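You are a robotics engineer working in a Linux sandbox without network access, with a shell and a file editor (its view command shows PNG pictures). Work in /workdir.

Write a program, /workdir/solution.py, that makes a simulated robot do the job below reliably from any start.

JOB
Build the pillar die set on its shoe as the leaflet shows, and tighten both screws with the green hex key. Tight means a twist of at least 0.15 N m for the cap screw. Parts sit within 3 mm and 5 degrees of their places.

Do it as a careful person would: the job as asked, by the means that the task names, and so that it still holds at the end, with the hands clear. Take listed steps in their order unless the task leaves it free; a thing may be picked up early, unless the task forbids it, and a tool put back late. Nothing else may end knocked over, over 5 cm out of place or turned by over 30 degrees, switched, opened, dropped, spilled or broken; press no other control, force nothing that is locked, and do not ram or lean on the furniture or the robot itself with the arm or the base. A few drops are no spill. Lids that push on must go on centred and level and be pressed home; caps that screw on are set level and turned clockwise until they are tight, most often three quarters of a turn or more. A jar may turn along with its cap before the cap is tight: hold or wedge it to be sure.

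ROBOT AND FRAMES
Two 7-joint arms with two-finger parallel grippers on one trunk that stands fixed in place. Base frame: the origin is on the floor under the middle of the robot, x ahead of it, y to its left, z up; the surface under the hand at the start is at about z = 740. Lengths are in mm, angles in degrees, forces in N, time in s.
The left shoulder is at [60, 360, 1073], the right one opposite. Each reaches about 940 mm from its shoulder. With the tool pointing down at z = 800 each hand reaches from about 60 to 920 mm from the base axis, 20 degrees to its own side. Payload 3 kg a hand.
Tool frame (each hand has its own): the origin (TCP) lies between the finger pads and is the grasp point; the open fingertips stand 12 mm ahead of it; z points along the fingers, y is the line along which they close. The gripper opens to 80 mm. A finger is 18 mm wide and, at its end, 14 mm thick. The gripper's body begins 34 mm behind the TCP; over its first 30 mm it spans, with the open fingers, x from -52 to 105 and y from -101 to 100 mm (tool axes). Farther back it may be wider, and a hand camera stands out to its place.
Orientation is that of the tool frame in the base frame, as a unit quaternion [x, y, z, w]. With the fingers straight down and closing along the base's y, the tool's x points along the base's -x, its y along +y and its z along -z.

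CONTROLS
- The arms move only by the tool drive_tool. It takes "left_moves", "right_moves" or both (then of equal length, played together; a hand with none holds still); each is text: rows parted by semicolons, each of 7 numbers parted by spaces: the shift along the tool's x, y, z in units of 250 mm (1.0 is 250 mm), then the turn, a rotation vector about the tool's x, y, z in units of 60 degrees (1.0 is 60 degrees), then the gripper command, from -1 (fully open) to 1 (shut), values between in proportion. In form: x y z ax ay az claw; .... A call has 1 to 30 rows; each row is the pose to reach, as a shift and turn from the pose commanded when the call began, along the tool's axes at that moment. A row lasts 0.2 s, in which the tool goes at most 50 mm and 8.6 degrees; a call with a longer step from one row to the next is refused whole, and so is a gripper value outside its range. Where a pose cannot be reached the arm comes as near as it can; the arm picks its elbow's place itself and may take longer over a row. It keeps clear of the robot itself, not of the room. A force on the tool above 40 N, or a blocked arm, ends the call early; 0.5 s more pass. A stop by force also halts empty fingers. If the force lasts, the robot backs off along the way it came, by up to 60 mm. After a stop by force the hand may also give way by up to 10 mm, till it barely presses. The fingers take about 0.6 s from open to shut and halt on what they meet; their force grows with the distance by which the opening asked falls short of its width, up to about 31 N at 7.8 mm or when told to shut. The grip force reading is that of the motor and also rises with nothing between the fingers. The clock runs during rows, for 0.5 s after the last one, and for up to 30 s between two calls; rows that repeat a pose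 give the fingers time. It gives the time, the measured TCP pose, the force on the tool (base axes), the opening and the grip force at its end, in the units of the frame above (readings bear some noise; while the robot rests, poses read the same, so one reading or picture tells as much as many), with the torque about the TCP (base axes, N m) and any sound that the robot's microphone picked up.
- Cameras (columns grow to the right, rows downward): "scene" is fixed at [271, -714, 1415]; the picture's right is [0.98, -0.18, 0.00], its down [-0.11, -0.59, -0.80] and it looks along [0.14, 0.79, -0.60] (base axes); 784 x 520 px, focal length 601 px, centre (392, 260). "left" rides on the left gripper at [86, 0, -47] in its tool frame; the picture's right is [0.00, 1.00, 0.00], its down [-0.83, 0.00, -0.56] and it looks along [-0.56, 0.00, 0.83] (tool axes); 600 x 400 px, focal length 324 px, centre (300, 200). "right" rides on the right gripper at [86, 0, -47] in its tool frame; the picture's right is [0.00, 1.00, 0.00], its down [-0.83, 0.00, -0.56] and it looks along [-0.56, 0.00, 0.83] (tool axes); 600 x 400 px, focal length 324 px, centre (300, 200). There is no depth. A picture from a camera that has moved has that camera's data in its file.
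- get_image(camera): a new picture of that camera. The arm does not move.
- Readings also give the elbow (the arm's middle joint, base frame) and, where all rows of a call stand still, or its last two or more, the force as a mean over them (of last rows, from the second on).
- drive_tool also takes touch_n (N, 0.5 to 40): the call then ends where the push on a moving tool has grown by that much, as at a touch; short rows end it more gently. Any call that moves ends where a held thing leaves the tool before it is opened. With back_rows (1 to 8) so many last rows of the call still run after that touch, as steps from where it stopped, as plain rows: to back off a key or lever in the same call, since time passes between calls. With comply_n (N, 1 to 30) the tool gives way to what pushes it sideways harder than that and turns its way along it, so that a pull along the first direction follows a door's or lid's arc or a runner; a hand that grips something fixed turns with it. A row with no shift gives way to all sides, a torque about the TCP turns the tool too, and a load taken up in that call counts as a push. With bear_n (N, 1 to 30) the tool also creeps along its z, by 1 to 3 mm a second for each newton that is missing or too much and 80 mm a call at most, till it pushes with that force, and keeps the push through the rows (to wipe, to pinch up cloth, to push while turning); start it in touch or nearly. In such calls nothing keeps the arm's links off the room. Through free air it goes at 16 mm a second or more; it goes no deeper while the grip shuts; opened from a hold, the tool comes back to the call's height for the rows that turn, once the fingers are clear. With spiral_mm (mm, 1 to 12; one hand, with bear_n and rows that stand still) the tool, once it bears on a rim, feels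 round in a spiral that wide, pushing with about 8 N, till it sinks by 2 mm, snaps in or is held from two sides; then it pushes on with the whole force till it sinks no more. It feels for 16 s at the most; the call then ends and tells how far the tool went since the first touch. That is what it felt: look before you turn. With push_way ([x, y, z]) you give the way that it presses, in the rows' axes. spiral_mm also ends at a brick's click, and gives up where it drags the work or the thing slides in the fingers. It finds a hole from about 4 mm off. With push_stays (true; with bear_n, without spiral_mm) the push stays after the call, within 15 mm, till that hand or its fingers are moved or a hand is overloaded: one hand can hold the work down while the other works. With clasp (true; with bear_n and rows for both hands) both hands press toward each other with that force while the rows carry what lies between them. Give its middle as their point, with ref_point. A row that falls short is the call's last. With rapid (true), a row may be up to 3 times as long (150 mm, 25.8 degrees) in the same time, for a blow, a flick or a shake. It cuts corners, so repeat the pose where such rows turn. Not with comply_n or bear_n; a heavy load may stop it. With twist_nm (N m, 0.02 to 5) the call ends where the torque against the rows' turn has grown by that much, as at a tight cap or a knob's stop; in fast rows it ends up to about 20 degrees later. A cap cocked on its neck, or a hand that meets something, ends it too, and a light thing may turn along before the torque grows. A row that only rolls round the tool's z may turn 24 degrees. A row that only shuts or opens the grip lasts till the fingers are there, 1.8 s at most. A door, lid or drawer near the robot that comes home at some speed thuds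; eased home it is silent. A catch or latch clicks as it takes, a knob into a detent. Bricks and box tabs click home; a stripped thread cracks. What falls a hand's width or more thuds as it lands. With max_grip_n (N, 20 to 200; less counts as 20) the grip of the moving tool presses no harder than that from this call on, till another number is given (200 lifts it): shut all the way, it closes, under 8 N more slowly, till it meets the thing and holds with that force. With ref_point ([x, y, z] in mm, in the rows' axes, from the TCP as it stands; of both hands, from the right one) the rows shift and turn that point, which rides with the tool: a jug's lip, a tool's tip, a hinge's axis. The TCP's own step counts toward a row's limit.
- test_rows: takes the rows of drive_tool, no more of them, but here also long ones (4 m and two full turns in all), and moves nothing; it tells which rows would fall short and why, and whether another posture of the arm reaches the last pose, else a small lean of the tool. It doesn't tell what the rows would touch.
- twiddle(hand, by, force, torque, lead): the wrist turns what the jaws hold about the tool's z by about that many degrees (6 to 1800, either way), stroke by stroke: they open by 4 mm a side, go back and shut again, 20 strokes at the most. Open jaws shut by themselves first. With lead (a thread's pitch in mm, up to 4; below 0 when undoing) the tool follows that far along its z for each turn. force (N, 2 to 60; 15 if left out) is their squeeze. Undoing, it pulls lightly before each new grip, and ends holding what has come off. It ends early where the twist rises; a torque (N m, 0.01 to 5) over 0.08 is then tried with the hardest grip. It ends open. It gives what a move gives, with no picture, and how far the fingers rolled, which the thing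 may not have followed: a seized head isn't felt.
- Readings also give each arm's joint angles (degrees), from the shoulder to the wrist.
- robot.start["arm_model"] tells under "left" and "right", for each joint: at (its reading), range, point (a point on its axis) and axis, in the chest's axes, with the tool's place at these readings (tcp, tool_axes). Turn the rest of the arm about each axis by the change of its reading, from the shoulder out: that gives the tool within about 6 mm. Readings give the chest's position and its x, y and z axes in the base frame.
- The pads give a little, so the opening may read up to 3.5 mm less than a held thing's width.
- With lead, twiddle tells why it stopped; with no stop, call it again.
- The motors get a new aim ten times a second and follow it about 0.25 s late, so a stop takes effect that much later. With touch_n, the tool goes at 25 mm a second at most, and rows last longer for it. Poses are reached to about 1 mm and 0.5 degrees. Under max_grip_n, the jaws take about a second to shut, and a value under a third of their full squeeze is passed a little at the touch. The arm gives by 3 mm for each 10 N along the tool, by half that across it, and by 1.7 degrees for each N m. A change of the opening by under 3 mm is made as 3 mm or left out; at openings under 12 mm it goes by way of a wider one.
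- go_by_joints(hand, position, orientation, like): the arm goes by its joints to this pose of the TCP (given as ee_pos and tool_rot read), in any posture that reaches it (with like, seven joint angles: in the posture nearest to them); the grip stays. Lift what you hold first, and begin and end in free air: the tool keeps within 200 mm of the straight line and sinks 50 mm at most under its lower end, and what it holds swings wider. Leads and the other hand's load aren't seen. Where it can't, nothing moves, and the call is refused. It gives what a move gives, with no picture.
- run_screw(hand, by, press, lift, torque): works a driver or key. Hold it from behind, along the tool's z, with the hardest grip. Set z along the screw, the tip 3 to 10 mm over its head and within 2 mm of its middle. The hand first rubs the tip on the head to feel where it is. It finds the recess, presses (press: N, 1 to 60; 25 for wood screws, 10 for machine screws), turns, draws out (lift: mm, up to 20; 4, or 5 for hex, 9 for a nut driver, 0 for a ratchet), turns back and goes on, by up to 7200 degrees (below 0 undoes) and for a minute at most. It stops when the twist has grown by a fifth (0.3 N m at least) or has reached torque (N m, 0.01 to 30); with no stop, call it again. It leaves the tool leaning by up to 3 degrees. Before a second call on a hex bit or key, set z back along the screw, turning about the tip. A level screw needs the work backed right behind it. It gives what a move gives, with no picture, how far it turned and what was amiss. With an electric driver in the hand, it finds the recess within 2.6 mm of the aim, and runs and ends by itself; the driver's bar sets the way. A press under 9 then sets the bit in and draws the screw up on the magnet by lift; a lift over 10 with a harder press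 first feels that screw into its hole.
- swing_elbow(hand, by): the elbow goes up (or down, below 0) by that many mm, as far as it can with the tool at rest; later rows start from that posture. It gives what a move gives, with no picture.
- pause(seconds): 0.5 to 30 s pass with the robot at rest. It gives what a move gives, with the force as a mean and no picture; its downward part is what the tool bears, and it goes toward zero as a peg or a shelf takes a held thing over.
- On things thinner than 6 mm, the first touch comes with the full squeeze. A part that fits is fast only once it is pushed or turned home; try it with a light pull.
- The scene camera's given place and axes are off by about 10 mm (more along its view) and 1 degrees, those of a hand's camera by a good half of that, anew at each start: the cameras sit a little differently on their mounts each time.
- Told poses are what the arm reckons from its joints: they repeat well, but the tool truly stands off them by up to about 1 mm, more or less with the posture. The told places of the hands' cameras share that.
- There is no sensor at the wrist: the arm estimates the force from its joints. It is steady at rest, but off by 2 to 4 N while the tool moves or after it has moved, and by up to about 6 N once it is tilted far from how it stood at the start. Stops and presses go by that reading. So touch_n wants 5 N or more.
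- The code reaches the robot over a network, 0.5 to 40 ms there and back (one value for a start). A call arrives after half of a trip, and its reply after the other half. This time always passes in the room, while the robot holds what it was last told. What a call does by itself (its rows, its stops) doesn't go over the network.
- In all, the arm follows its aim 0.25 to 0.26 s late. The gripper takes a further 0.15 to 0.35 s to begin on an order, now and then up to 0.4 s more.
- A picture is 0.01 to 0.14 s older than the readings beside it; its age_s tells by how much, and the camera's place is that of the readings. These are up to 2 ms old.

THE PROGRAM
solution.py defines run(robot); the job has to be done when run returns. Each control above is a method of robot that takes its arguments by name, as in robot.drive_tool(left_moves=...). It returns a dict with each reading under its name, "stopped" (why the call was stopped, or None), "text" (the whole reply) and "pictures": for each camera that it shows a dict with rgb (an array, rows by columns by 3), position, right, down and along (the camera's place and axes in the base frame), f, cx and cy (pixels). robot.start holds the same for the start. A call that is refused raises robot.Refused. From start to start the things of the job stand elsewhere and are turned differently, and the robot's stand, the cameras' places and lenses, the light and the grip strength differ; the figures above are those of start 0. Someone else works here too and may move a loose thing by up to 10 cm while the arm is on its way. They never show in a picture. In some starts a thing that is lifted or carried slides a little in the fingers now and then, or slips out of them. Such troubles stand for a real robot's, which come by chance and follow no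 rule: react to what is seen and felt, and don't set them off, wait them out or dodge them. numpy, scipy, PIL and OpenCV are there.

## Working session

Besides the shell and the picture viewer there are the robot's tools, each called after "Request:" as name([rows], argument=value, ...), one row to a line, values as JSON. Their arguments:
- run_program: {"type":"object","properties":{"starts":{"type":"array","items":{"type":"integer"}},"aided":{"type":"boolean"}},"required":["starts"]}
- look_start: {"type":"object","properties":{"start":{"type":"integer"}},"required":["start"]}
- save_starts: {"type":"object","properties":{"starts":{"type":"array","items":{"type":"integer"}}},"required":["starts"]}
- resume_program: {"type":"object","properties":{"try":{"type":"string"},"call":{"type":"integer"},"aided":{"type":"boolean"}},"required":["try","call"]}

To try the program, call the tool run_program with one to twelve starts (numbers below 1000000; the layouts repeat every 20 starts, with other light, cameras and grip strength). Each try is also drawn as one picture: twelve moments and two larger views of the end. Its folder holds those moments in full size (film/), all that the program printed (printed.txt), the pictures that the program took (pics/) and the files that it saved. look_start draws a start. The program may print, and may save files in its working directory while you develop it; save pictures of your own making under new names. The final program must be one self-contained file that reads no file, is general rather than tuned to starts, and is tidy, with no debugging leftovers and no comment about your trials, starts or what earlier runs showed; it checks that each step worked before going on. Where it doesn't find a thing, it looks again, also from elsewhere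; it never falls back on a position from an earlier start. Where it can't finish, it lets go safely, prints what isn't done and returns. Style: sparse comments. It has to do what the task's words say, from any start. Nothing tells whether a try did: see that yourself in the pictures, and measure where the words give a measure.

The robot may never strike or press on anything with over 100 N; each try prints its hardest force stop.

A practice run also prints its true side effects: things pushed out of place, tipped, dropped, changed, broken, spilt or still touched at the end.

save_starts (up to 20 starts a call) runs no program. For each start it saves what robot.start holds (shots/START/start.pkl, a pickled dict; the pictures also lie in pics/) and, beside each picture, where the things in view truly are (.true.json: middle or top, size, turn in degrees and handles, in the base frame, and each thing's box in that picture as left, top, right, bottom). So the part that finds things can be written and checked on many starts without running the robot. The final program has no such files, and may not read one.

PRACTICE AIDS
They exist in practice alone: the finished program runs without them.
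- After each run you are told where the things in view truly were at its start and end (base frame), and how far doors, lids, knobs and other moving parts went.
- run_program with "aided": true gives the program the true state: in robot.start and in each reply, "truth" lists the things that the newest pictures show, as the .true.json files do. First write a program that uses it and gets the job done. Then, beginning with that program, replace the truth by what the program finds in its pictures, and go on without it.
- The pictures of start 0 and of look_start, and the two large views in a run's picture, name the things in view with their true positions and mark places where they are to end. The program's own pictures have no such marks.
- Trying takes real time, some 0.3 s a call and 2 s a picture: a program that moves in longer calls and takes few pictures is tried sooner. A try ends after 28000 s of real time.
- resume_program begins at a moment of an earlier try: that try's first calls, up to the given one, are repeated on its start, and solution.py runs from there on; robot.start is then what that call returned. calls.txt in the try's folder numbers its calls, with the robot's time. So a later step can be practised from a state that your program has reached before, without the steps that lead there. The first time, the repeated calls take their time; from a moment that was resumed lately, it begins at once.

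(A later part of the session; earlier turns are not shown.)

```bash
cd /workdir/dev; cat src/30_kin* src/32_relief* src/34_find*
```

```text
# ---------------------------------------------------------------- kinematics

def spin(axis, q):
    K = np.cross(np.eye(3), axis)
    q = np.asarray(q)[..., None, None]
    return np.eye(3) + np.sin(q) * K + (1 - np.cos(q)) * (K @ K)


def times(R, v):
    return np.einsum('...ij,...j->...i', R, v)


def one_axis(axis, p, q):
    return np.arctan2(dot(cross(p, q), axis), dot(p, q) - dot(p, axis) * dot(q, axis))


def two_axes(a, b, p, q, branch):
    """Angles about a and b, b first, that take p to q; nan where there are none."""
    c = a @ b
    u, v = (c * dot(p, b) - dot(q, a)) / (c * c - 1), (c * dot(q, a) - dot(p, b)) / (c * c - 1)
    square = (dot(p, p) - u * u - v * v - 2 * u * v * c) / (1 - c * c)
    w = branch * np.sqrt(np.where(square >= 0, square, np.nan))
    middle = u[..., None] * a + v[..., None] * b + w[..., None] * np.cross(a, b)
    return one_axis(a, middle, q), one_axis(b, p, middle)


class Linkage:
    """One arm's joints in the base frame, with balls that cover its links."""

    def __init__(self, model, chest):
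        self.rest = np.array(model['at'])
        self.low, self.high = np.array(model['range']).T
        self.points = apply(chest, model['point'])
        self.axes = unit(model['axis']) @ chest[:3, :3].T
        self.tool = chest @ pose(model['tcp'], Rotation.from_matrix(np.array(model['tool_axes']).T).as_matrix())
        shoulder, elbow, wrist = self.points[[0, 3, 4]]
        balls = [(2, shoulder + t * (self.points[2] - shoulder), 75) for t in (0, 0.4, 0.8)] + [(3, elbow, 95)]
        balls += [(4, wrist + t * self.axes[4] * np.sign((elbow - wrist) @ self.axes[4]), 68) for t in (100, 190, 280)]
        balls += [(5, wrist + t * self.axes[5], r) for t, r in ((-70, 60), (0, 62), (70, 60))]
        balls += [(6, apply(self.tool, [0, 0, -z]), r) for z, r in ((135, 52), (200, 55), (255, 52))]
        balls += [(7, apply(self.tool, p), r) for p, r in (((0, -70, -70), 48), ((0, 70, -70), 48), ((0, 0, -60), 56),
                                                           ((92, 0, -66), 26), ((0, -48, -8), 26), ((0, 48, -8), 26))]
        self.ball_link, self.ball_at, self.ball_radius = (np.array(c) for c in zip(*balls))

    def frames(self, q):
        q = np.radians(np.asarray(q, float) - self.rest)
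        R, t = np.broadcast_to(np.eye(3), q.shape[:-1] + (3, 3)), np.zeros(q.shape[:-1] + (3,))
        out = [(R, t)]
        for i in range(7):
            S = spin(self.axes[i], q[..., i])
            R, t = R @ S, t + times(R, self.points[i] - S @ self.points[i])
            out.append((R, t))
        return out

    def tool_poses(self, q):
        R, t = self.frames(q)[7]
        T = np.tile(np.eye(4), t.shape[:-1] + (1, 1))
        T[..., :3, :3], T[..., :3, 3] = R, t
        return T @ self.tool

    def balls(self, q):
        frames = self.frames(q)
        return np.stack([frames[k][0] @ p + frames[k][1] for k, p in zip(self.ball_link, self.ball_at)], -2)

    def postures(self, T):
        """A sample of all the joint angles that put the tool at T."""
        a, (shoulder, elbow, wrist, hand) = self.axes, self.points[[0, 3, 4, 6]]
        q7 = np.radians(np.repeat(np.arange(self.low[6] + 3, self.high[6] - 2, 2.5), 4) - self.rest[6])
        flip_wrist, flip_shoulder = np.resize([1, 1, -1, -1], len(q7)), np.resize([1, -1], len(q7))
        whole, back = T @ inv(self.tool), spin(a[6], -q7)
        R, t = whole[:3, :3] @ back, apply(whole, hand - back @ hand)
        u, v = wrist - elbow, shoulder - elbow
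        u, v = u - (u @ a[3]) * a[3], v - (v @ a[3]) * a[3]
        reach = R @ wrist + t - shoulder
        cosine = (u @ u + v @ v - dot(reach, reach)) / (2 * np.linalg.norm(u) * np.linalg.norm(v))
        folded = one_axis(a[3], u, v)
        q4 = folded - np.sign(folded) * np.arccos(np.where(np.abs(cosine) <= 1, cosine, np.nan))
        q5, q6 = two_axes(a[4], a[5], times(R.transpose(0, 2, 1), shoulder - t) - wrist,
                          spin(a[3], -q4) @ (shoulder - elbow) + elbow - wrist, flip_wrist)
        upper = R @ (spin(a[3], q4) @ spin(a[4], q5) @ spin(a[5], q6)).transpose(0, 2, 1)
        q1, q2 = two_axes(a[0], a[1], np.tile(a[2], (len(q7), 1)), upper @ a[2], flip_shoulder)
        q3 = one_axis(a[2], a[1], (spin(a[1], -q2) @ spin(a[0], -q1) @ upper) @ a[1])
        q = (np.degrees(np.c_[q1, q2, q3, q4, q5, q6, q7]) + self.rest - self.low) % 360 + self.low
        return q[(q <= self.high).all(1)]

    def follow(self, q, T):
        """The joint angles at which the arm, coming from q, puts the tool at T; None where it can't."""
        for _ in range(30):
            frames = self.frames(q)
            tool = pose(*frames[7][::-1]) @ self.tool
            miss = twist_between(tool, T) * np.repeat([1, 300], 3)
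            if np.linalg.norm(miss) < 1:
                return q
            R, t = (np.array(column) for column in zip(*frames[:7]))
            axes = times(R, self.axes)
            J = np.c_[cross(axes, tool[:3, 3] - times(R, self.points) - t), 300 * axes].T
            step = np.degrees(J.T @ np.linalg.solve(J @ J.T + 100 * np.eye(6), miss))
            q = np.clip(q + step * min(1, 12 / np.abs(step).max()), self.low + 3, self.high - 3)

    def strain(self, q):
        """Grows as joints near their ends, the arm straightens or the elbow leaves its place."""
        room = np.minimum(q - self.low, self.high - q)
        room[..., 3] = np.minimum(room[..., 3] * 2.5, q[..., 3] - 35)
        ends = (np.maximum(30 - room, 0) ** 2).sum(-1) / 300 + 100 * (room.min(-1) < 6)
        swung = (np.maximum(np.abs(q[..., [0, 2]]) - [70, 50], 0) ** 2).sum(-1) / 100
        return ends + swung + (q[..., 2] / 60) ** 2 + (q[..., 0] / 100) ** 2 + (q[..., 4] / 130) ** 2

# ---------------------------------------------------------------- what stands in the way

FINGER_SKIN, HAND_SKIN = skin(FINGER, 4.5), skin(HAND, 11)
HAND_SKIN = HAND_SKIN[HAND_SKIN[:, 2] > -200]


class Relief:
    """The height of everything on the table, on a grid of millimetres."""
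    ORIGIN, SIZE = np.array([-450, -750]), (1100, 1500)

    def __init__(self, things):
        self.height = np.full(self.SIZE, TABLE, np.float32)
        self.grown = {}
        for shape, T in things:
            back = inv(T)
            for s in shape.solids:
                corners = apply(T, s.corners())[:, :2] - self.ORIGIN
                (i0, j0), (i1, j1) = np.clip([corners.min(0) - 1, corners.max(0) + 3], 0, self.SIZE).astype(int)
                i, j = np.mgrid[i0:i1, j0:j1]
                enter, leave = s.span(apply(back, np.stack([i + self.ORIGIN[0], j + self.ORIGIN[1], 0 * i + 900], -1)), -back[:3, 2])
                window = self.height[i0:i1, j0:j1]
                np.maximum(window, np.where(enter < leave, 900 - enter, TABLE), out=window)

    def at(self, points, margin=0):
        """The greatest height within margin of each point; the least for a margin below 0."""
        cell = 1 if margin < 10 else 5
        if margin not in self.grown:
            coarse = cv2.dilate(self.height, np.ones((cell, cell), np.uint8))[::cell, ::cell]
            self.grown[margin] = (cv2.dilate if margin > 0 else cv2.erode)(coarse, disc(abs(margin) / cell))
        grown = self.grown[margin]
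        index = np.clip(((points[..., :2] - self.ORIGIN) / cell + 0.5).astype(int), 0, np.array(grown.shape) - 1)
        return grown[index[..., 0], index[..., 1]]

    def headroom(self, points, margin):
        return (points[..., 2] - self.at(points, margin)).min(-1, initial=np.inf)


def disc(radius):
    r = np.arange(-int(radius), int(radius) + 1)
    return (np.hypot(r[:, None], r) <= radius + 0.01).astype(np.uint8)
# ---------------------------------------------------------------- finding parts

BOARD_COLOUR = np.array([96, 115, 136])


def ramp(x, a, b):
    return np.clip((x - a) / (b - a), 0, 1)


def standing_out(light):
    """How much each pixel differs from its surroundings. Bare steel mirrors the board, and shows by this alone."""
    return np.abs(light - cv2.medianBlur(np.uint8(40 * light + 0.5), 41) / np.float32(40))


def likeness(view, colour):
    """For each pixel, how much it looks like that colour, up to 255; the board's colour sets the white balance."""
    if colour not in view.maps:
        r, g, b = np.log(cv2.GaussianBlur(view.rgb * np.float32(view.arm.gain), (0, 0), 0.8) + 10).transpose(2, 0, 1)
        rg, gb, light = r - g, g - b, (r + g + b) / 3
        red, tint = ramp(rg - gb, 0.3, 0.55), np.hypot(rg, gb + 0.02)
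        dark = np.maximum(ramp(light, 4.1, 3.7) * ramp(tint, 0.3, 0.18), ramp(light, 3.5, 3.2) * ramp(tint, 0.6, 0.4))
        share = {
            'red': lambda: red,
            'bronze': lambda: ramp(rg + gb + 0.3 * ramp(light, 4.4, 3.6), 0.55, 0.85) * ramp(rg - 0.2 * gb, 0.05, 0.15) * (1 - red),
            'yellow': lambda: ramp(gb - rg, 0.25, 0.45) * ramp(rg, -0.2, -0.08),
            'gold': lambda: ramp(gb - rg, 0.15, 0.35) * ramp(rg, -0.2, -0.08),
            'blue': lambda: ramp(-rg - gb, 0.55, 0.8),
            'green': lambda: ramp(-rg, 0.3, 0.5) * ramp(gb, 0.1, 0.3),
            'black': lambda: np.maximum(dark, ramp(tint, 0.16, 0.08) * ramp(light, 5.1, 4.6)),
            'steel': lambda: np.max([ramp(light, 4.3, 3.9) * ramp(tint + 0.3 * gb, 0.45, 0.3), ramp(np.hypot(0.6 * rg - 0.02, gb), 0.17, 0.1),
                                     ramp(standing_out(light), 0.07, 0.18) * ramp(tint + 0.3 * gb, 0.4, 0.28)], axis=0),
            'white': lambda: ramp(tint, 0.2, 0.12) * ramp(light, 4.5, 4.8),
        }[colour]()
        view.maps[colour] = np.uint8(255 * share)
    return view.maps[colour]


def balance(arm, views):
    x, y = np.mgrid[-120:60:6, -280:281:6].reshape(2, -1)
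    points = np.c_[x, y, 0 * x][np.abs(y) > 105]
    pixels = [v.sample(v.rgb, v.project(points)[0])[v.shows(points)] for v in views]
    arm.gain = BOARD_COLOUR / np.median(np.vstack(pixels), 0)


def open_pixels(view, things):
    """1 where the view isn't taken up by the fingers or the given things."""
    mask = np.zeros(view.rgb.shape[:2], np.uint8)
    mask[2:-2, 2:-2] = 1
    for shape, T in view.screens + things:
        for s in shape.solids:
            uv, depth = view.project(apply(T, s.corners()))
            if depth.min() > 15:
                cv2.fillConvexPoly(mask, cv2.convexHull(uv.round().astype(np.int32)), 0)
    return cv2.erode(mask, disc(1.5))


class Search:
    """Looks for parts in some views, given the things that are known to be there."""

    def __init__(self, views, things, relief):
        self.views, self.things, self.relief = views, things, relief
        self.open = {view: open_pixels(view, things) for view in views}

    def mean(self, colour, points, views):
        """The summed likeness at the points over the views, and the number of views that count for each."""
        total, count = 0, 0
        for view in views:
            uv, depth = view.project(points)
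            weight = view.sample(self.open[view], uv) * (depth > 20) * np.minimum(300 / depth, 1.5)
            total, count = total + weight * view.sample(likeness(view, colour), uv) / 255, count + weight
        return total, count

    def seeds(self, kind, middle, reach):
        cell = 3
        x, y = np.mgrid[-reach[0]:reach[0] + 1:cell, -reach[1]:reach[1] + 1:cell]
        points = np.stack([x + middle[0], y + middle[1], 0.0 * x], -1)
        half = np.sort(np.ptp(kind.shape.corners, axis=0)) / 2
        points[..., 2] = self.relief.at(points) + min(half[0], 9)
        total, count = self.mean(kind.colour, points, self.views)
        share = (total / (count + 0.4)).astype(np.float32) ** 2
        size = max(np.sqrt(half[1] * half[2]) * 0.55, 4) / cell
        score = cv2.GaussianBlur(share, (0, 0), size) - 0.8 * cv2.GaussianBlur(share, (0, 0), 2.5 * size)
        peaks = np.argwhere((score == cv2.dilate(score, disc(size + 2))) & (score > 0.03))
        return [points[i, j] for i, j in sorted(peaks, key=lambda ij: -score[tuple(ij)]) if not self.on_leaflet(points[i, j])]

    def best_views(self, point, n=5):
        ball = point + 8 * np.vstack([np.eye(3), -np.eye(3)[:2]])
        seen = [(view.shows(ball, self.things, 10).mean() / view.project(point)[1], i) for i, view in enumerate(self.views)]
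        return [self.views[i] for share, i in sorted(seen, reverse=True)[:n] if share > 0]

    def coloured(self, kind, flesh, views):
        """The likeness and the weight of the views, summed over each set of a part's inner points."""
        sums = [self.mean(colour, flesh[..., kind.flesh_colours == colour, :], views) for colour in set(kind.flesh_colours)]
        return sum(total.sum(-1) for total, _ in sums), sum(count.sum(-1) for _, count in sums)

    def lay(self, kind, turns, spots, views):
        """Lowers the part, in each of the turns, onto each of its spots; gives the best pose of each turn and its score."""
        hulls = kind.skin[::max(len(kind.skin) // 70, 1)] @ turns.transpose(0, 2, 1)
        places = spots - np.array([self.relief.headroom(hull + spot[:, None], -2) for hull, spot in zip(hulls, spots)])[..., None] * Z
        total, count = self.coloured(kind, (kind.flesh @ turns.transpose(0, 2, 1))[:, None] + places[:, :, None], views)
        doubt = 0.15 * count.max() + 1
        score = (total + 0.4 * doubt) / (count + doubt)
        return places[np.arange(len(turns)), score.argmax(1)], score.max(1)

    def guesses(self, kind, seed, views):
        """Ways in which the part may rest at the seed, flat or leaning on a step; those that fit its colours best."""
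        ring = (kind.shape.radius + 10) * np.array([turn(Z, a)[:3, 0] for a in range(0, 360, 15)])
        downhill = -np.minimum(self.relief.at(seed + ring), self.relief.at(seed) + 16) @ unit(ring)
        leans = [np.eye(4)] + [turn(np.cross(Z, downhill), a) for a in (14, 28, 42) if np.linalg.norm(downhill) > 8]
        turns = []
        for rest in kind.rests:
            upright = abs(rest[2, 2]) > 0.999
            yaws = [0] if kind.round and upright else range(0, 180 if upright else 360, 10 if kind.shape.radius > 35 else 15)
            turns += [(lean @ turn(Z, yaw) @ rest)[:3, :3] for yaw in yaws for lean in leans]
        turns = np.array(turns)
        grid = np.array([(i, j, 0) for i in range(-2, 3) for j in range(-2, 3) if i * i + j * j < 6])
        places, spread = np.tile(seed, (len(turns), 1)), max(kind.shape.radius / 4.5, 4.5)
        for kept in (150, 100, 60):
            places, score = self.lay(kind, turns, places[:, None] + spread * grid, views[:4])
            order = np.argsort(-score)[:kept]
            turns, places, score, spread = turns[order], places[order], score[order], spread / 2.5
        found = []
        for R, place in zip(turns[score > max(0.3, score[0] - 0.22)], places):
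            if len(found) < 14 and all(np.dot(misfit(kind, pose(place, R), other), (2, 1)) > 22 for other in found):
                found.append(pose(place, R))
        return found

    def near(self, T):
        return [(BOARD, np.eye(4))] + [(shape, place) for shape, place in self.things
                                       if np.linalg.norm(place[:3, 3] - T[:3, 3]) < shape.radius + 160]

    def on_leaflet(self, point):
        return point[2] > 12 and any(shape.distance(apply(inv(T), point)) < 30 for shape, T in self.things if shape is LEAFLET)

    def merit(self, kind, T, views):
        if self.on_leaflet(T[:3, 3]):
            return 0
        total, count = self.coloured(kind, apply(T, kind.flesh), views)
        afloat = max(self.relief.headroom(apply(T, kind.skin), 2), -self.relief.headroom(apply(T, kind.skin), -3))
        return support(kind.shape, T, views, self.near(T)) * ramp(total / (count + 8), 0.1, 0.6) * ramp(afloat, 16, 3)

    def refine(self, kind, T, views, reaches=(6, 5, 4, 3)):
        T = kind.tidy(fit(kind.shape, T, views, stiffness(5, 12), self.near(T), reaches)[0])
        return self.merit(kind, T, views), T

    def polish(self, kind, T, views):
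        """Fits again from slightly different poses, and lays the part flat where it seems to lie so."""
        best = self.refine(kind, T, views, (3, 3, 2, 2))
        for _ in range(4):
            T = best[1]
            along = T[:3, 2 if kind.round else 1]
            starts = [T, shifted(T, 3 * along), shifted(T, -3 * along), self.levelled(kind, T, 25)]
            again = max((self.refine(kind, start, views, (4, 3, 3, 2, 2)) for start in starts), key=first)
            best, gain = max(best, again, key=first), again[0] - best[0]
            if gain < 0.02:
                break
        T = self.levelled(kind, best[1], 7)
        T = fit(kind.shape, T, views, stiffness([3, 3, 0.05], [0.05, 0.05, 8]), self.near(T), (3, 2, 2))[0]
        return max(best, (self.merit(kind, T, views) * 1.1, kind.tidy(T)), key=first)

    def levelled(self, kind, T, within):
        downs = [S[:3, :3] @ -rest[2, :3] for rest in kind.rests for S in kind.symmetries()]
        down = max((T[:3, :3] @ down for down in downs), key=lambda down: -down[2])
        if angle(down, -Z) > within:
            return T
        T = pose(T[:3, 3], swing(down, -Z)[:3, :3] @ T[:3, :3])
        return shifted(T, -Z * self.relief.headroom(apply(T, kind.skin), -3))

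    def seated(self, kind, seat):
        """How well the views show the part at a seat that holds it, and its pose there."""
        views, best = self.best_views(apply(seat, 0.7 * kind.top * Z)), (0, seat)
        for yaw in sorted(range(-84, 91, 12), key=abs) if kind is KEY else [0]:
            for start in wobbles(kind, seat @ turn(Z, yaw)) if best[0] < LIKELY else ():
                T = fit(kind.shape, start, views, stiffness(1, [1, 1, 4]), self.near(seat), (3, 3, 2, 2))[0]
                best = max(best, (support(kind.shape, T, views, self.near(T)), T), key=first)
        return best

    def absent(self, kind, T):
        views = [v for v in self.views if v.project(T[:3, 3])[1] < 380 and v.shows(apply(T, kind.flesh), self.things, 12).mean() > 0.85]
        if not views:
            return False
        T = fit(kind.shape, T, views, stiffness(1.5, 3), self.near(T), (3, 2))[0]
        return support(kind.shape, T, views, self.near(T)) < 0.27

    def find(self, kind, middle=(0, 0), reach=(270, 420), hints=()):
        """The best pose for a part of that kind near the middle, and before it its merit, from 0 to 1."""
        best = 0, None
        for seed in [*hints, *self.seeds(kind, middle, reach)[:8]]:
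            views = self.best_views(seed[:3, 3] if seed.ndim == 2 else seed)
            if views and best[0] < SURE:
                guesses = [seed] if seed.ndim == 2 else self.guesses(kind, seed, views)
                rough = sorted((self.refine(kind, T, views[:4]) for T in guesses), key=first, reverse=True)
                best = max([best] + [self.polish(kind, T, views) for merit, T in rough[:3] if merit > max(0.22, 0.75 * rough[0][0])],
                           key=first)
        return best


def first(pair):
    return pair[0]


SURE, LIKELY = 0.6, 0.47


def wobbles(kind, seat):
    """The seat and, for the key, the poses to which it may lean in its holder."""
    foot = pose((kind.bottom + 10) * Z)
    return [seat] + [seat @ foot @ turn(turn(Z, a)[:3, 0], 2.8) @ inv(foot) for a in range(0, 360, 45) if kind is KEY]


def is_seated(kind, T, seat):
    foot = kind.bottom * Z
    return np.linalg.norm(apply(T, foot) - apply(seat, foot)) < 2.5 and angle(T[:3, 2], seat[:3, 2]) < 7


def misfit(kind, A, B):
    """How far two placements of a part differ in mm and degrees, its symmetry aside."""
    mm = np.linalg.norm(A[:3, 3] - B[:3, 3])
    if kind.round:
        degrees = angle(A[:3, 2], B[:3, 2])
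        return mm, min(degrees, 180 - degrees) if kind.reversible else degrees
    return mm, min(gap(A @ S, B)[1] for S in kind.symmetries())
```

```bash
cd /workdir/dev; cat src/35_arm* src/40_cell* src/42_board*
```

```text
# ---------------------------------------------------------------- one arm

class Trouble(Exception):
    """Something went wrong that another try may mend."""


class Lost(Exception):
    """The job can't go on."""


class Arm:
    """Moves one arm and takes its pictures. Poses are in the bench frame, as this arm reckons it."""

    def __init__(self, robot, side):
        self.robot, self.side = robot, side
        self.sign = 1 if side == 'left' else -1
        self.linkage = Linkage(robot.start['arm_model'][side], pose(robot.start['chest position']))
        self.bench = pose([0, 0, TABLE_HEIGHT - TABLE])
        self.claw, self.load, self.parked, self.bound_for, self.aim = -1.0, None, False, [], np.eye(4)
        self.read(robot.start)
        self.home = self.told
        self.told_lens = inv(self.told) @ camera_pose(robot.start['pictures'][side])
        self.lens, self.gain = self.told_lens, np.ones(3)

    def read(self, reply):
        position, rotation, joints, force, self.width = (
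            reply[f'{self.side}_{key}'] for key in ('ee_pos', 'tool_rot', 'joint angles', 'force', 'width'))
        self.told = pose(position, Rotation.from_quat(rotation).as_matrix())
        self.said, self.torque = reply['text'], reply[self.side + '_wrist_torque'][2]  # dev
        self.joints, self.force = np.array(joints), np.array(force) @ self.bench[:3, :3]
        note(self.side, 't', reply['t'], 'at', self.tool[:3, 3], 'F', self.force, 'w', self.width, 'q', self.joints.round(), reply['stopped'] or '')  # dev
        if self.load and (self.width < 2.5 or 'left the tool' in (reply['stopped'] or '')):
            part, self.load = self.load, None
            part.last = self.tool @ part.in_hand
            raise Trouble(f'the {part.kind.name} slipped out')
        return reply

    @property
    def tool(self):
        return inv(self.bench) @ self.told

    def balls(self, joints=None):
        return apply(inv(self.bench), self.linkage.balls(self.joints if joints is None else joints))

    def postures(self, T):
        return self.linkage.postures(self.bench @ T)

    def follow(self, joints, T):
        return self.linkage.follow(joints, self.bench @ T)

    def gripper(self):
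        return [(HAND, self.tool)] + [(FINGER, self.tool @ F) for F in finger_poses(self.width + 5.5 * bool(self.load))]

    def rows(self, rows, **options):
        text = ';'.join(' '.join(f'{v:.5f}' for v in row) for row in rows)
        return self.read(self.robot.drive_tool(**{self.side + '_moves': text}, **options))

    def steadied(self):
        """The tool's pose, with the scatter of its last arrival halved."""
        mm, degrees = gap(self.tool, self.aim)
        return nudged(self.tool, twist_between(self.tool, self.aim) / 2) if mm < 1.2 and degrees < 0.7 else self.tool

    def move(self, goal, step=40.0, **options):
        """Goes straight to the goal in rows of step mm; gives the reason where it was stopped."""
        while True:
            here, self.aim = self.steadied(), goal
            d = twist_between(np.eye(4), inv(here) @ goal)
            d[3:] = np.degrees(d[3:])
            n = int(np.ceil(max(np.linalg.norm(d[:3]) / step, np.linalg.norm(d[3:]) / 8, 1)))
            shares = np.arange(1, min(n, 29) + 1) / n
            rows = [[*d[:3] * s / 250, *d[3:] * s / 60, self.claw] for s in [*shares, shares[-1]]]
            stopped = self.rows(rows, **options)['stopped']
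            if stopped or n < 30 or gap(self.tool, goal)[0] > np.linalg.norm(d[:3]) - step:
                return stopped

    def shift(self, d, step=40.0, **options):
        return self.move(shifted(self.tool, d), step, **options)

    def roll(self, degrees, step, pivot, **options):
        """Rolls the tool about its z through the pivot, in rows of step degrees if 30 of them suffice."""
        n = int(np.clip(np.ceil(abs(degrees) / step), 1, 30))
        rows = [[0, 0, 0, 0, 0, degrees * k / n / 60, self.claw] for k in range(1, n + 1)]
        return self.rows(rows, ref_point=pivot.tolist(), **options)['stopped']

    def feel_for_hole(self, force, radius):
        self.rows([[0] * 6 + [self.claw]] * 2, bear_n=force, spiral_mm=radius, push_way=(-self.tool[2, :3]).tolist())

    def go(self, goal, joints):
        T = self.bench @ goal
        return self.read(self.robot.go_by_joints(
            hand=self.side, position=T[:3, 3].tolist(), like=np.asarray(joints).tolist(),
            orientation=Rotation.from_matrix(T[:3, :3]).as_quat().tolist()))['stopped']

    def jaws(self, width, **options):
        self.claw = float(np.clip(1 - width / 40, -1, 1))
        self.rows([[0] * 6 + [self.claw]], **options)

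    def rest(self, seconds=0.5):
        self.read(self.robot.pause(seconds=seconds))

    def view(self, screens=()):
        self.rest()
        picture = self.robot.get_image(camera=self.side)['pictures'][self.side]
        self.told = pose(self.told[:3, 3], (camera_pose(picture) @ inv(self.told_lens))[:3, :3])
        view = View(picture, self.tool @ self.lens, self.gripper()[1:] + list(screens))
        view.arm, view.told = self, self.told
        keep(view, picture)  # dev
        return view

    def aimed(self, target, distance, yaw, pitch):
        """The tool pose that puts the target in the middle of the picture."""
        R = turn(Z, yaw) @ turn(Y, pitch) @ DOWN
        return shifted(R, target - apply(R @ self.lens, distance * Z))
# ---------------------------------------------------------------- both arms in the room

def raised(T, level):
    return shifted(T, max(level - T[2, 3], 0) * Z)


def between(a, b):
    return np.linspace(a, b, int(np.abs(a - b).max() / 2.5) + 2)


class Cell:
    """Moves the arms clear of each other and of what is on the table."""

    def __init__(self, robot):
        self.robot = robot
        self.arms = Arm(robot, 'left'), Arm(robot, 'right')
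        self.mishaps = []
        self.relief = Relief([(Shape(block(2000, 2000, TABLE, 130), step=500), np.eye(4))])

    def other(self, arm):
        return self.arms[arm is self.arms[0]]

    def nearer(self, point):
        return self.arms[int(apply(self.arms[0].bench, point)[1] < 0)]

    def spacing(self, arm, joints):
        other = self.other(arm)
        theirs = other.balls(np.array([other.joints, *other.bound_for]))
        apart = np.linalg.norm(arm.balls(joints)[..., None, None, :] - theirs, axis=-1)
        return (apart - arm.linkage.ball_radius[:, None, None] - other.linkage.ball_radius).min((-1, -2, -3))

    def links_clear(self, arm, joints):
        links = np.flatnonzero((arm.linkage.ball_link >= 4) & (arm.linkage.ball_link <= 6))
        return self.relief.headroom(arm.balls(joints)[..., links, :] - np.outer(arm.linkage.ball_radius[links], 0.8 * Z), 30) > 0

    def posture(self, arm, T, beside=False, moving=1.0):
        """The easiest joint angles for that pose and their cost; beside keeps off the other arm as it stands."""
        q = arm.postures(T)
        cost = arm.linkage.strain(q) + moving * np.abs(q - arm.joints).max(1, initial=0) / 150
        q, cost = q[np.argsort(cost)[:16]], np.sort(cost)[:16]
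        if len(q):
            cost = np.where(self.links_clear(arm, q), cost, np.inf)
            if beside:
                cost = np.where(self.spacing(arm, q) > 20, cost, np.inf)
        return (q[cost.argmin()], cost.min()) if len(q) and cost.min() < 100 else (None, np.inf)

    def misgivings(self, arm, T):
        """A cost for tool poses like those at which something has gone wrong."""
        return sum(3 * np.exp(-np.sum(np.divide(gap(T, bad), (15, 25)) ** 2)) for which, bad in self.mishaps if which is arm)

    def path_clear(self, arm, path):
        points = np.vstack([HAND_SKIN[::5]] + [apply(F, FINGER.corners) for F in finger_poses(arm.width)]
                           + ([apply(arm.load.in_hand, arm.load.kind.skin[::3])] if arm.load else []))
        tools = inv(arm.bench) @ arm.linkage.tool_poses(path)
        points = points @ tools[:, :3, :3].transpose(0, 2, 1) + tools[:, None, :3, 3]
        return self.relief.headroom(points, 20).min() > 18 and self.links_clear(arm, path).all()

    def route(self, arm, goal, joints):
        for level in (-np.inf, *range(80, 440, 25)):
            start, end = raised(arm.tool, level), raised(goal, level)
            first, last = arm.follow(arm.joints, start), arm.follow(joints, end)
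            if first is not None and last is not None and self.path_clear(arm, between(first, last)):
                whole = np.vstack([between(arm.joints, first), between(first, last), between(last, joints)])
                return start, end, last, self.spacing(arm, whole).min()

    def travel(self, arm, goal, joints=None, remedies=None):
        """Takes the tool through free air to above the goal, and down to it. Where there is no way, it tries the remedies in turn."""
        joints = self.posture(arm, goal)[0] if joints is None else joints
        remedies = (self.make_way, self.unwind) if remedies is None else remedies
        if joints is not None and (route := self.route(arm, goal, joints)):
            start, end, last, spacing = route
            note('travel', arm.side, goal[:3, 3], 'level', start[2, 3].round(), end[2, 3].round(), 'spacing', spacing.round(), joints.round())  # dev
            if spacing < 10:
                self.make_way(arm)
            arm.parked = False
            with contextlib.suppress(self.robot.Refused):
                if gap(arm.tool, start)[0] > 2 and arm.move(start) or arm.go(end, last) or gap(arm.tool, goal)[0] > 2 and arm.move(goal, 30):
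                    arm.shift(40 * Z)
                    raise Trouble(f'the {arm.side} arm was stopped on its way')
                return
        note('NO WAY', arm.side, arm.joints, goal[:3, 3], joints, len(remedies))  # dev
        if joints is None or not remedies:
            raise Trouble(f'the {arm.side} arm has no way there')
        remedies[0](arm)
        self.travel(arm, goal, joints, remedies[1:])

    def make_way(self, arm):
        self.park(self.other(arm))

    def unwind(self, arm):
        """Goes up and then straight out to the arm's own side, which lets the elbow come back to its place."""
        if not arm.move(raised(arm.tool, 260)):
            arm.move(inv(arm.bench) @ shifted(DOWN, [500, 520 * arm.sign, 1080]))

    def park(self, arm):
        if not arm.parked:
            arm.parked = True
            self.travel(arm, inv(arm.bench) @ shifted(DOWN, [400, 560 * arm.sign, 1080]), remedies=[self.unwind])
            arm.parked = True

    def withdraw(self):
        for arm in self.arms:
            with contextlib.suppress(Trouble):
                self.travel(arm, inv(arm.bench) @ arm.home)

    def vantages(self, arm, points, distances, earlier, things, pitches, partner):
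        """Poses from which the arm's camera sees the points, unlike the earlier views; the best first."""
        target, options = points.mean(0), []
        for distance, yaw, pitch in itertools.product(distances, range(-180, 180, 20), pitches):
            T = arm.aimed(target, distance, yaw, pitch)
            camera = T @ arm.lens
            if self.relief.headroom(apply(T, np.vstack([HAND_SKIN[::5], [[0, -54, 12], [0, 54, 12]]])), 20) < 20:
                continue
            joints, cost = self.posture(arm, T, beside=bool(partner))
            if joints is not None:
                hidden = np.zeros(len(points), bool)
                for shape, place in things:
                    hidden |= shape.hides(apply(inv(place), camera[:3, 3]), apply(inv(place), points))
                cost += 12 * hidden.mean() + 0.3 * (pitch < 0) + (distance - distances[0]) / 30
                cost += sum(4 * np.exp(-(angle(v.eye - target, camera[:3, 3] - target) / 28) ** 2)
                            + 2 * np.exp(-(gap(v.camera, camera)[1] / 55) ** 2) for v in earlier)
                if partner:
                    cost += 7 * np.exp(-(camera[:3, 2] @ partner.tool[:3, 1] / 0.55) ** 2)
                options.append((cost, T, joints))
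        return sorted(options, key=first)

    def look(self, arm, points, distances, earlier=(), things=(), pitches=(0, 16, 32), partner=None):
        """A list of one view of the points, or of none. A partner stays where it is, and is seen across its jaws."""
        for _, T, joints in self.vantages(arm, points, distances, earlier, things, pitches, partner)[:10]:
            route = self.route(arm, T, joints)
            if route is None or partner and route[3] < 10:
                continue
            try:
                self.travel(arm, T, joints, [] if partner else [self.make_way])
            except Trouble:
                continue
            return [arm.view(self.other(arm).gripper())]
        return []
# ---------------------------------------------------------------- finding the board, calibrating the cameras

def board_in(view):
    """The board's pose in a view from high above, or None."""
    cell, n = 4, 150
    x, y = np.mgrid[-n:n + 1, -n:n + 1] * cell
    points = np.stack([x, y, 0 * x], -1) + view.on_level(view.centre, 0)
    rgb = np.log(view.sample(view.rgb, view.project(points)[0]) + 8)
    seen = view.shows(points.reshape(-1, 3)).reshape(x.shape)
    blue = rgb[..., 2] - rgb[..., 0]
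    blue = np.clip(blue - np.mean(np.percentile(blue[seen], [15, 92])), -0.3, 0.3).astype(np.float32) * seen
    guesses = []
    for yaw in range(-90, 90, 3):
        local = np.abs(apply(turn(Z, -yaw), np.stack([x, y, 0 * x], -1)[55:-55, 55:-55])[..., :2]) - BOARD_HALF
        inside, around = local.max(-1) < 0, np.abs(local.max(-1) - 20) < 20
        response = cv2.filter2D(blue, -1, (inside / inside.sum() - around / around.sum()).astype(np.float32))
        guesses.append((response.max(), yaw, points.reshape(-1, 3)[response.argmax()]))
    _, yaw, middle = max(guesses, key=lambda guess: guess[0])
    fits = [fit_landmark(view, shifted(turn(Z, yaw + flip), middle))[0] for flip in (0, 180)]
    best = max(fits, key=lambda T: support(LANDMARK, T, [view]))
    note('board', yaw, middle, best[:3, 3], [support(LANDMARK, T, [view]) for T in fits])  # dev
    if support(LANDMARK, best, [view]) > 0.4:
        return shifted(turn(Z, heading(best[:3, 0])), best[:3, 3] * [1, 1, 0])


def fit_landmark(view, T):
    fits = (fit(LANDMARK, slide(LANDMARK, T, view, 30), [view], stiffness(20, 3), reaches=(10, 8, 6, 5, 4, 3, 3, 2, 2)),
            fit(LANDMARK, T, [view], stiffness(20, 3), reaches=(3, 3, 2, 2, 2)))
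    return max(fits, key=lambda found: support(LANDMARK, found[0], [view]))


def find_board(cell):
    for arm, x, y in zip(itertools.cycle(cell.arms), (540, 540, 680, 680, 480, 480), (20, -80, 200, -250, 300, -350)):
        cell.park(cell.other(arm))
        for view in cell.look(arm, np.array([[x, y, 0.0]]), [520], pitches=(24, 32)):
            board = board_in(view)
            if board is not None:
                for each in cell.arms:
                    each.bench = each.bench @ board
                return view
    raise Lost('the board was not found')


def calibrate(arm, views):
    """Finds where the arm's camera truly sits and where the board lies, and corrects the views."""
    fits = [(v, *fit_landmark(v, np.eye(4))) for v in views]
    fits = [(v.told, inv(v.camera) @ T, H) for v, T, H in fits if support(LANDMARK, T, [v]) > 0.45]
    if len(fits) < 3:
        return False
    weights = [np.linalg.cholesky(np.linalg.inv(np.linalg.inv(H + 1e-9 * np.eye(6)) + np.linalg.inv(stiffness(0.3, 0.05)))).T
               for _, _, H in fits]

    def unpack(x):
        return arm.told_lens @ nudged(np.eye(4), x[:6]), nudged(arm.bench, x[6:])

    def misses(x):
        lens, bench = unpack(x)
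        each = [W @ twist_between(np.eye(4), inv(bench) @ told @ lens @ seen) for (told, seen, _), W in zip(fits, weights)]
        return np.r_[np.ravel(each), (bench[2, 3] - TABLE_HEIGHT + TABLE) / 0.4, np.degrees(bench[:2, 2]) / 0.3,
                     x[:3] / 8, np.degrees(x[3:6])]

    result = least_squares(misses, np.zeros(12), x_scale=np.repeat([1, 0.01, 1, 0.01], 3), loss='soft_l1', f_scale=2)
    arm.lens, arm.bench = unpack(result.x)
    note('calibrated', arm.side, len(fits), 'of', len(views), result.x[:6] * [1, 1, 1, 57.3, 57.3, 57.3], 'bench', arm.bench[:3, 3], Rotation.from_matrix(arm.bench[:3, :3]).as_rotvec(degrees=True), 'rms', np.sqrt(np.mean(result.fun ** 2)).round(2))  # dev
    for v in views:
        v.relocate()
    return True
```

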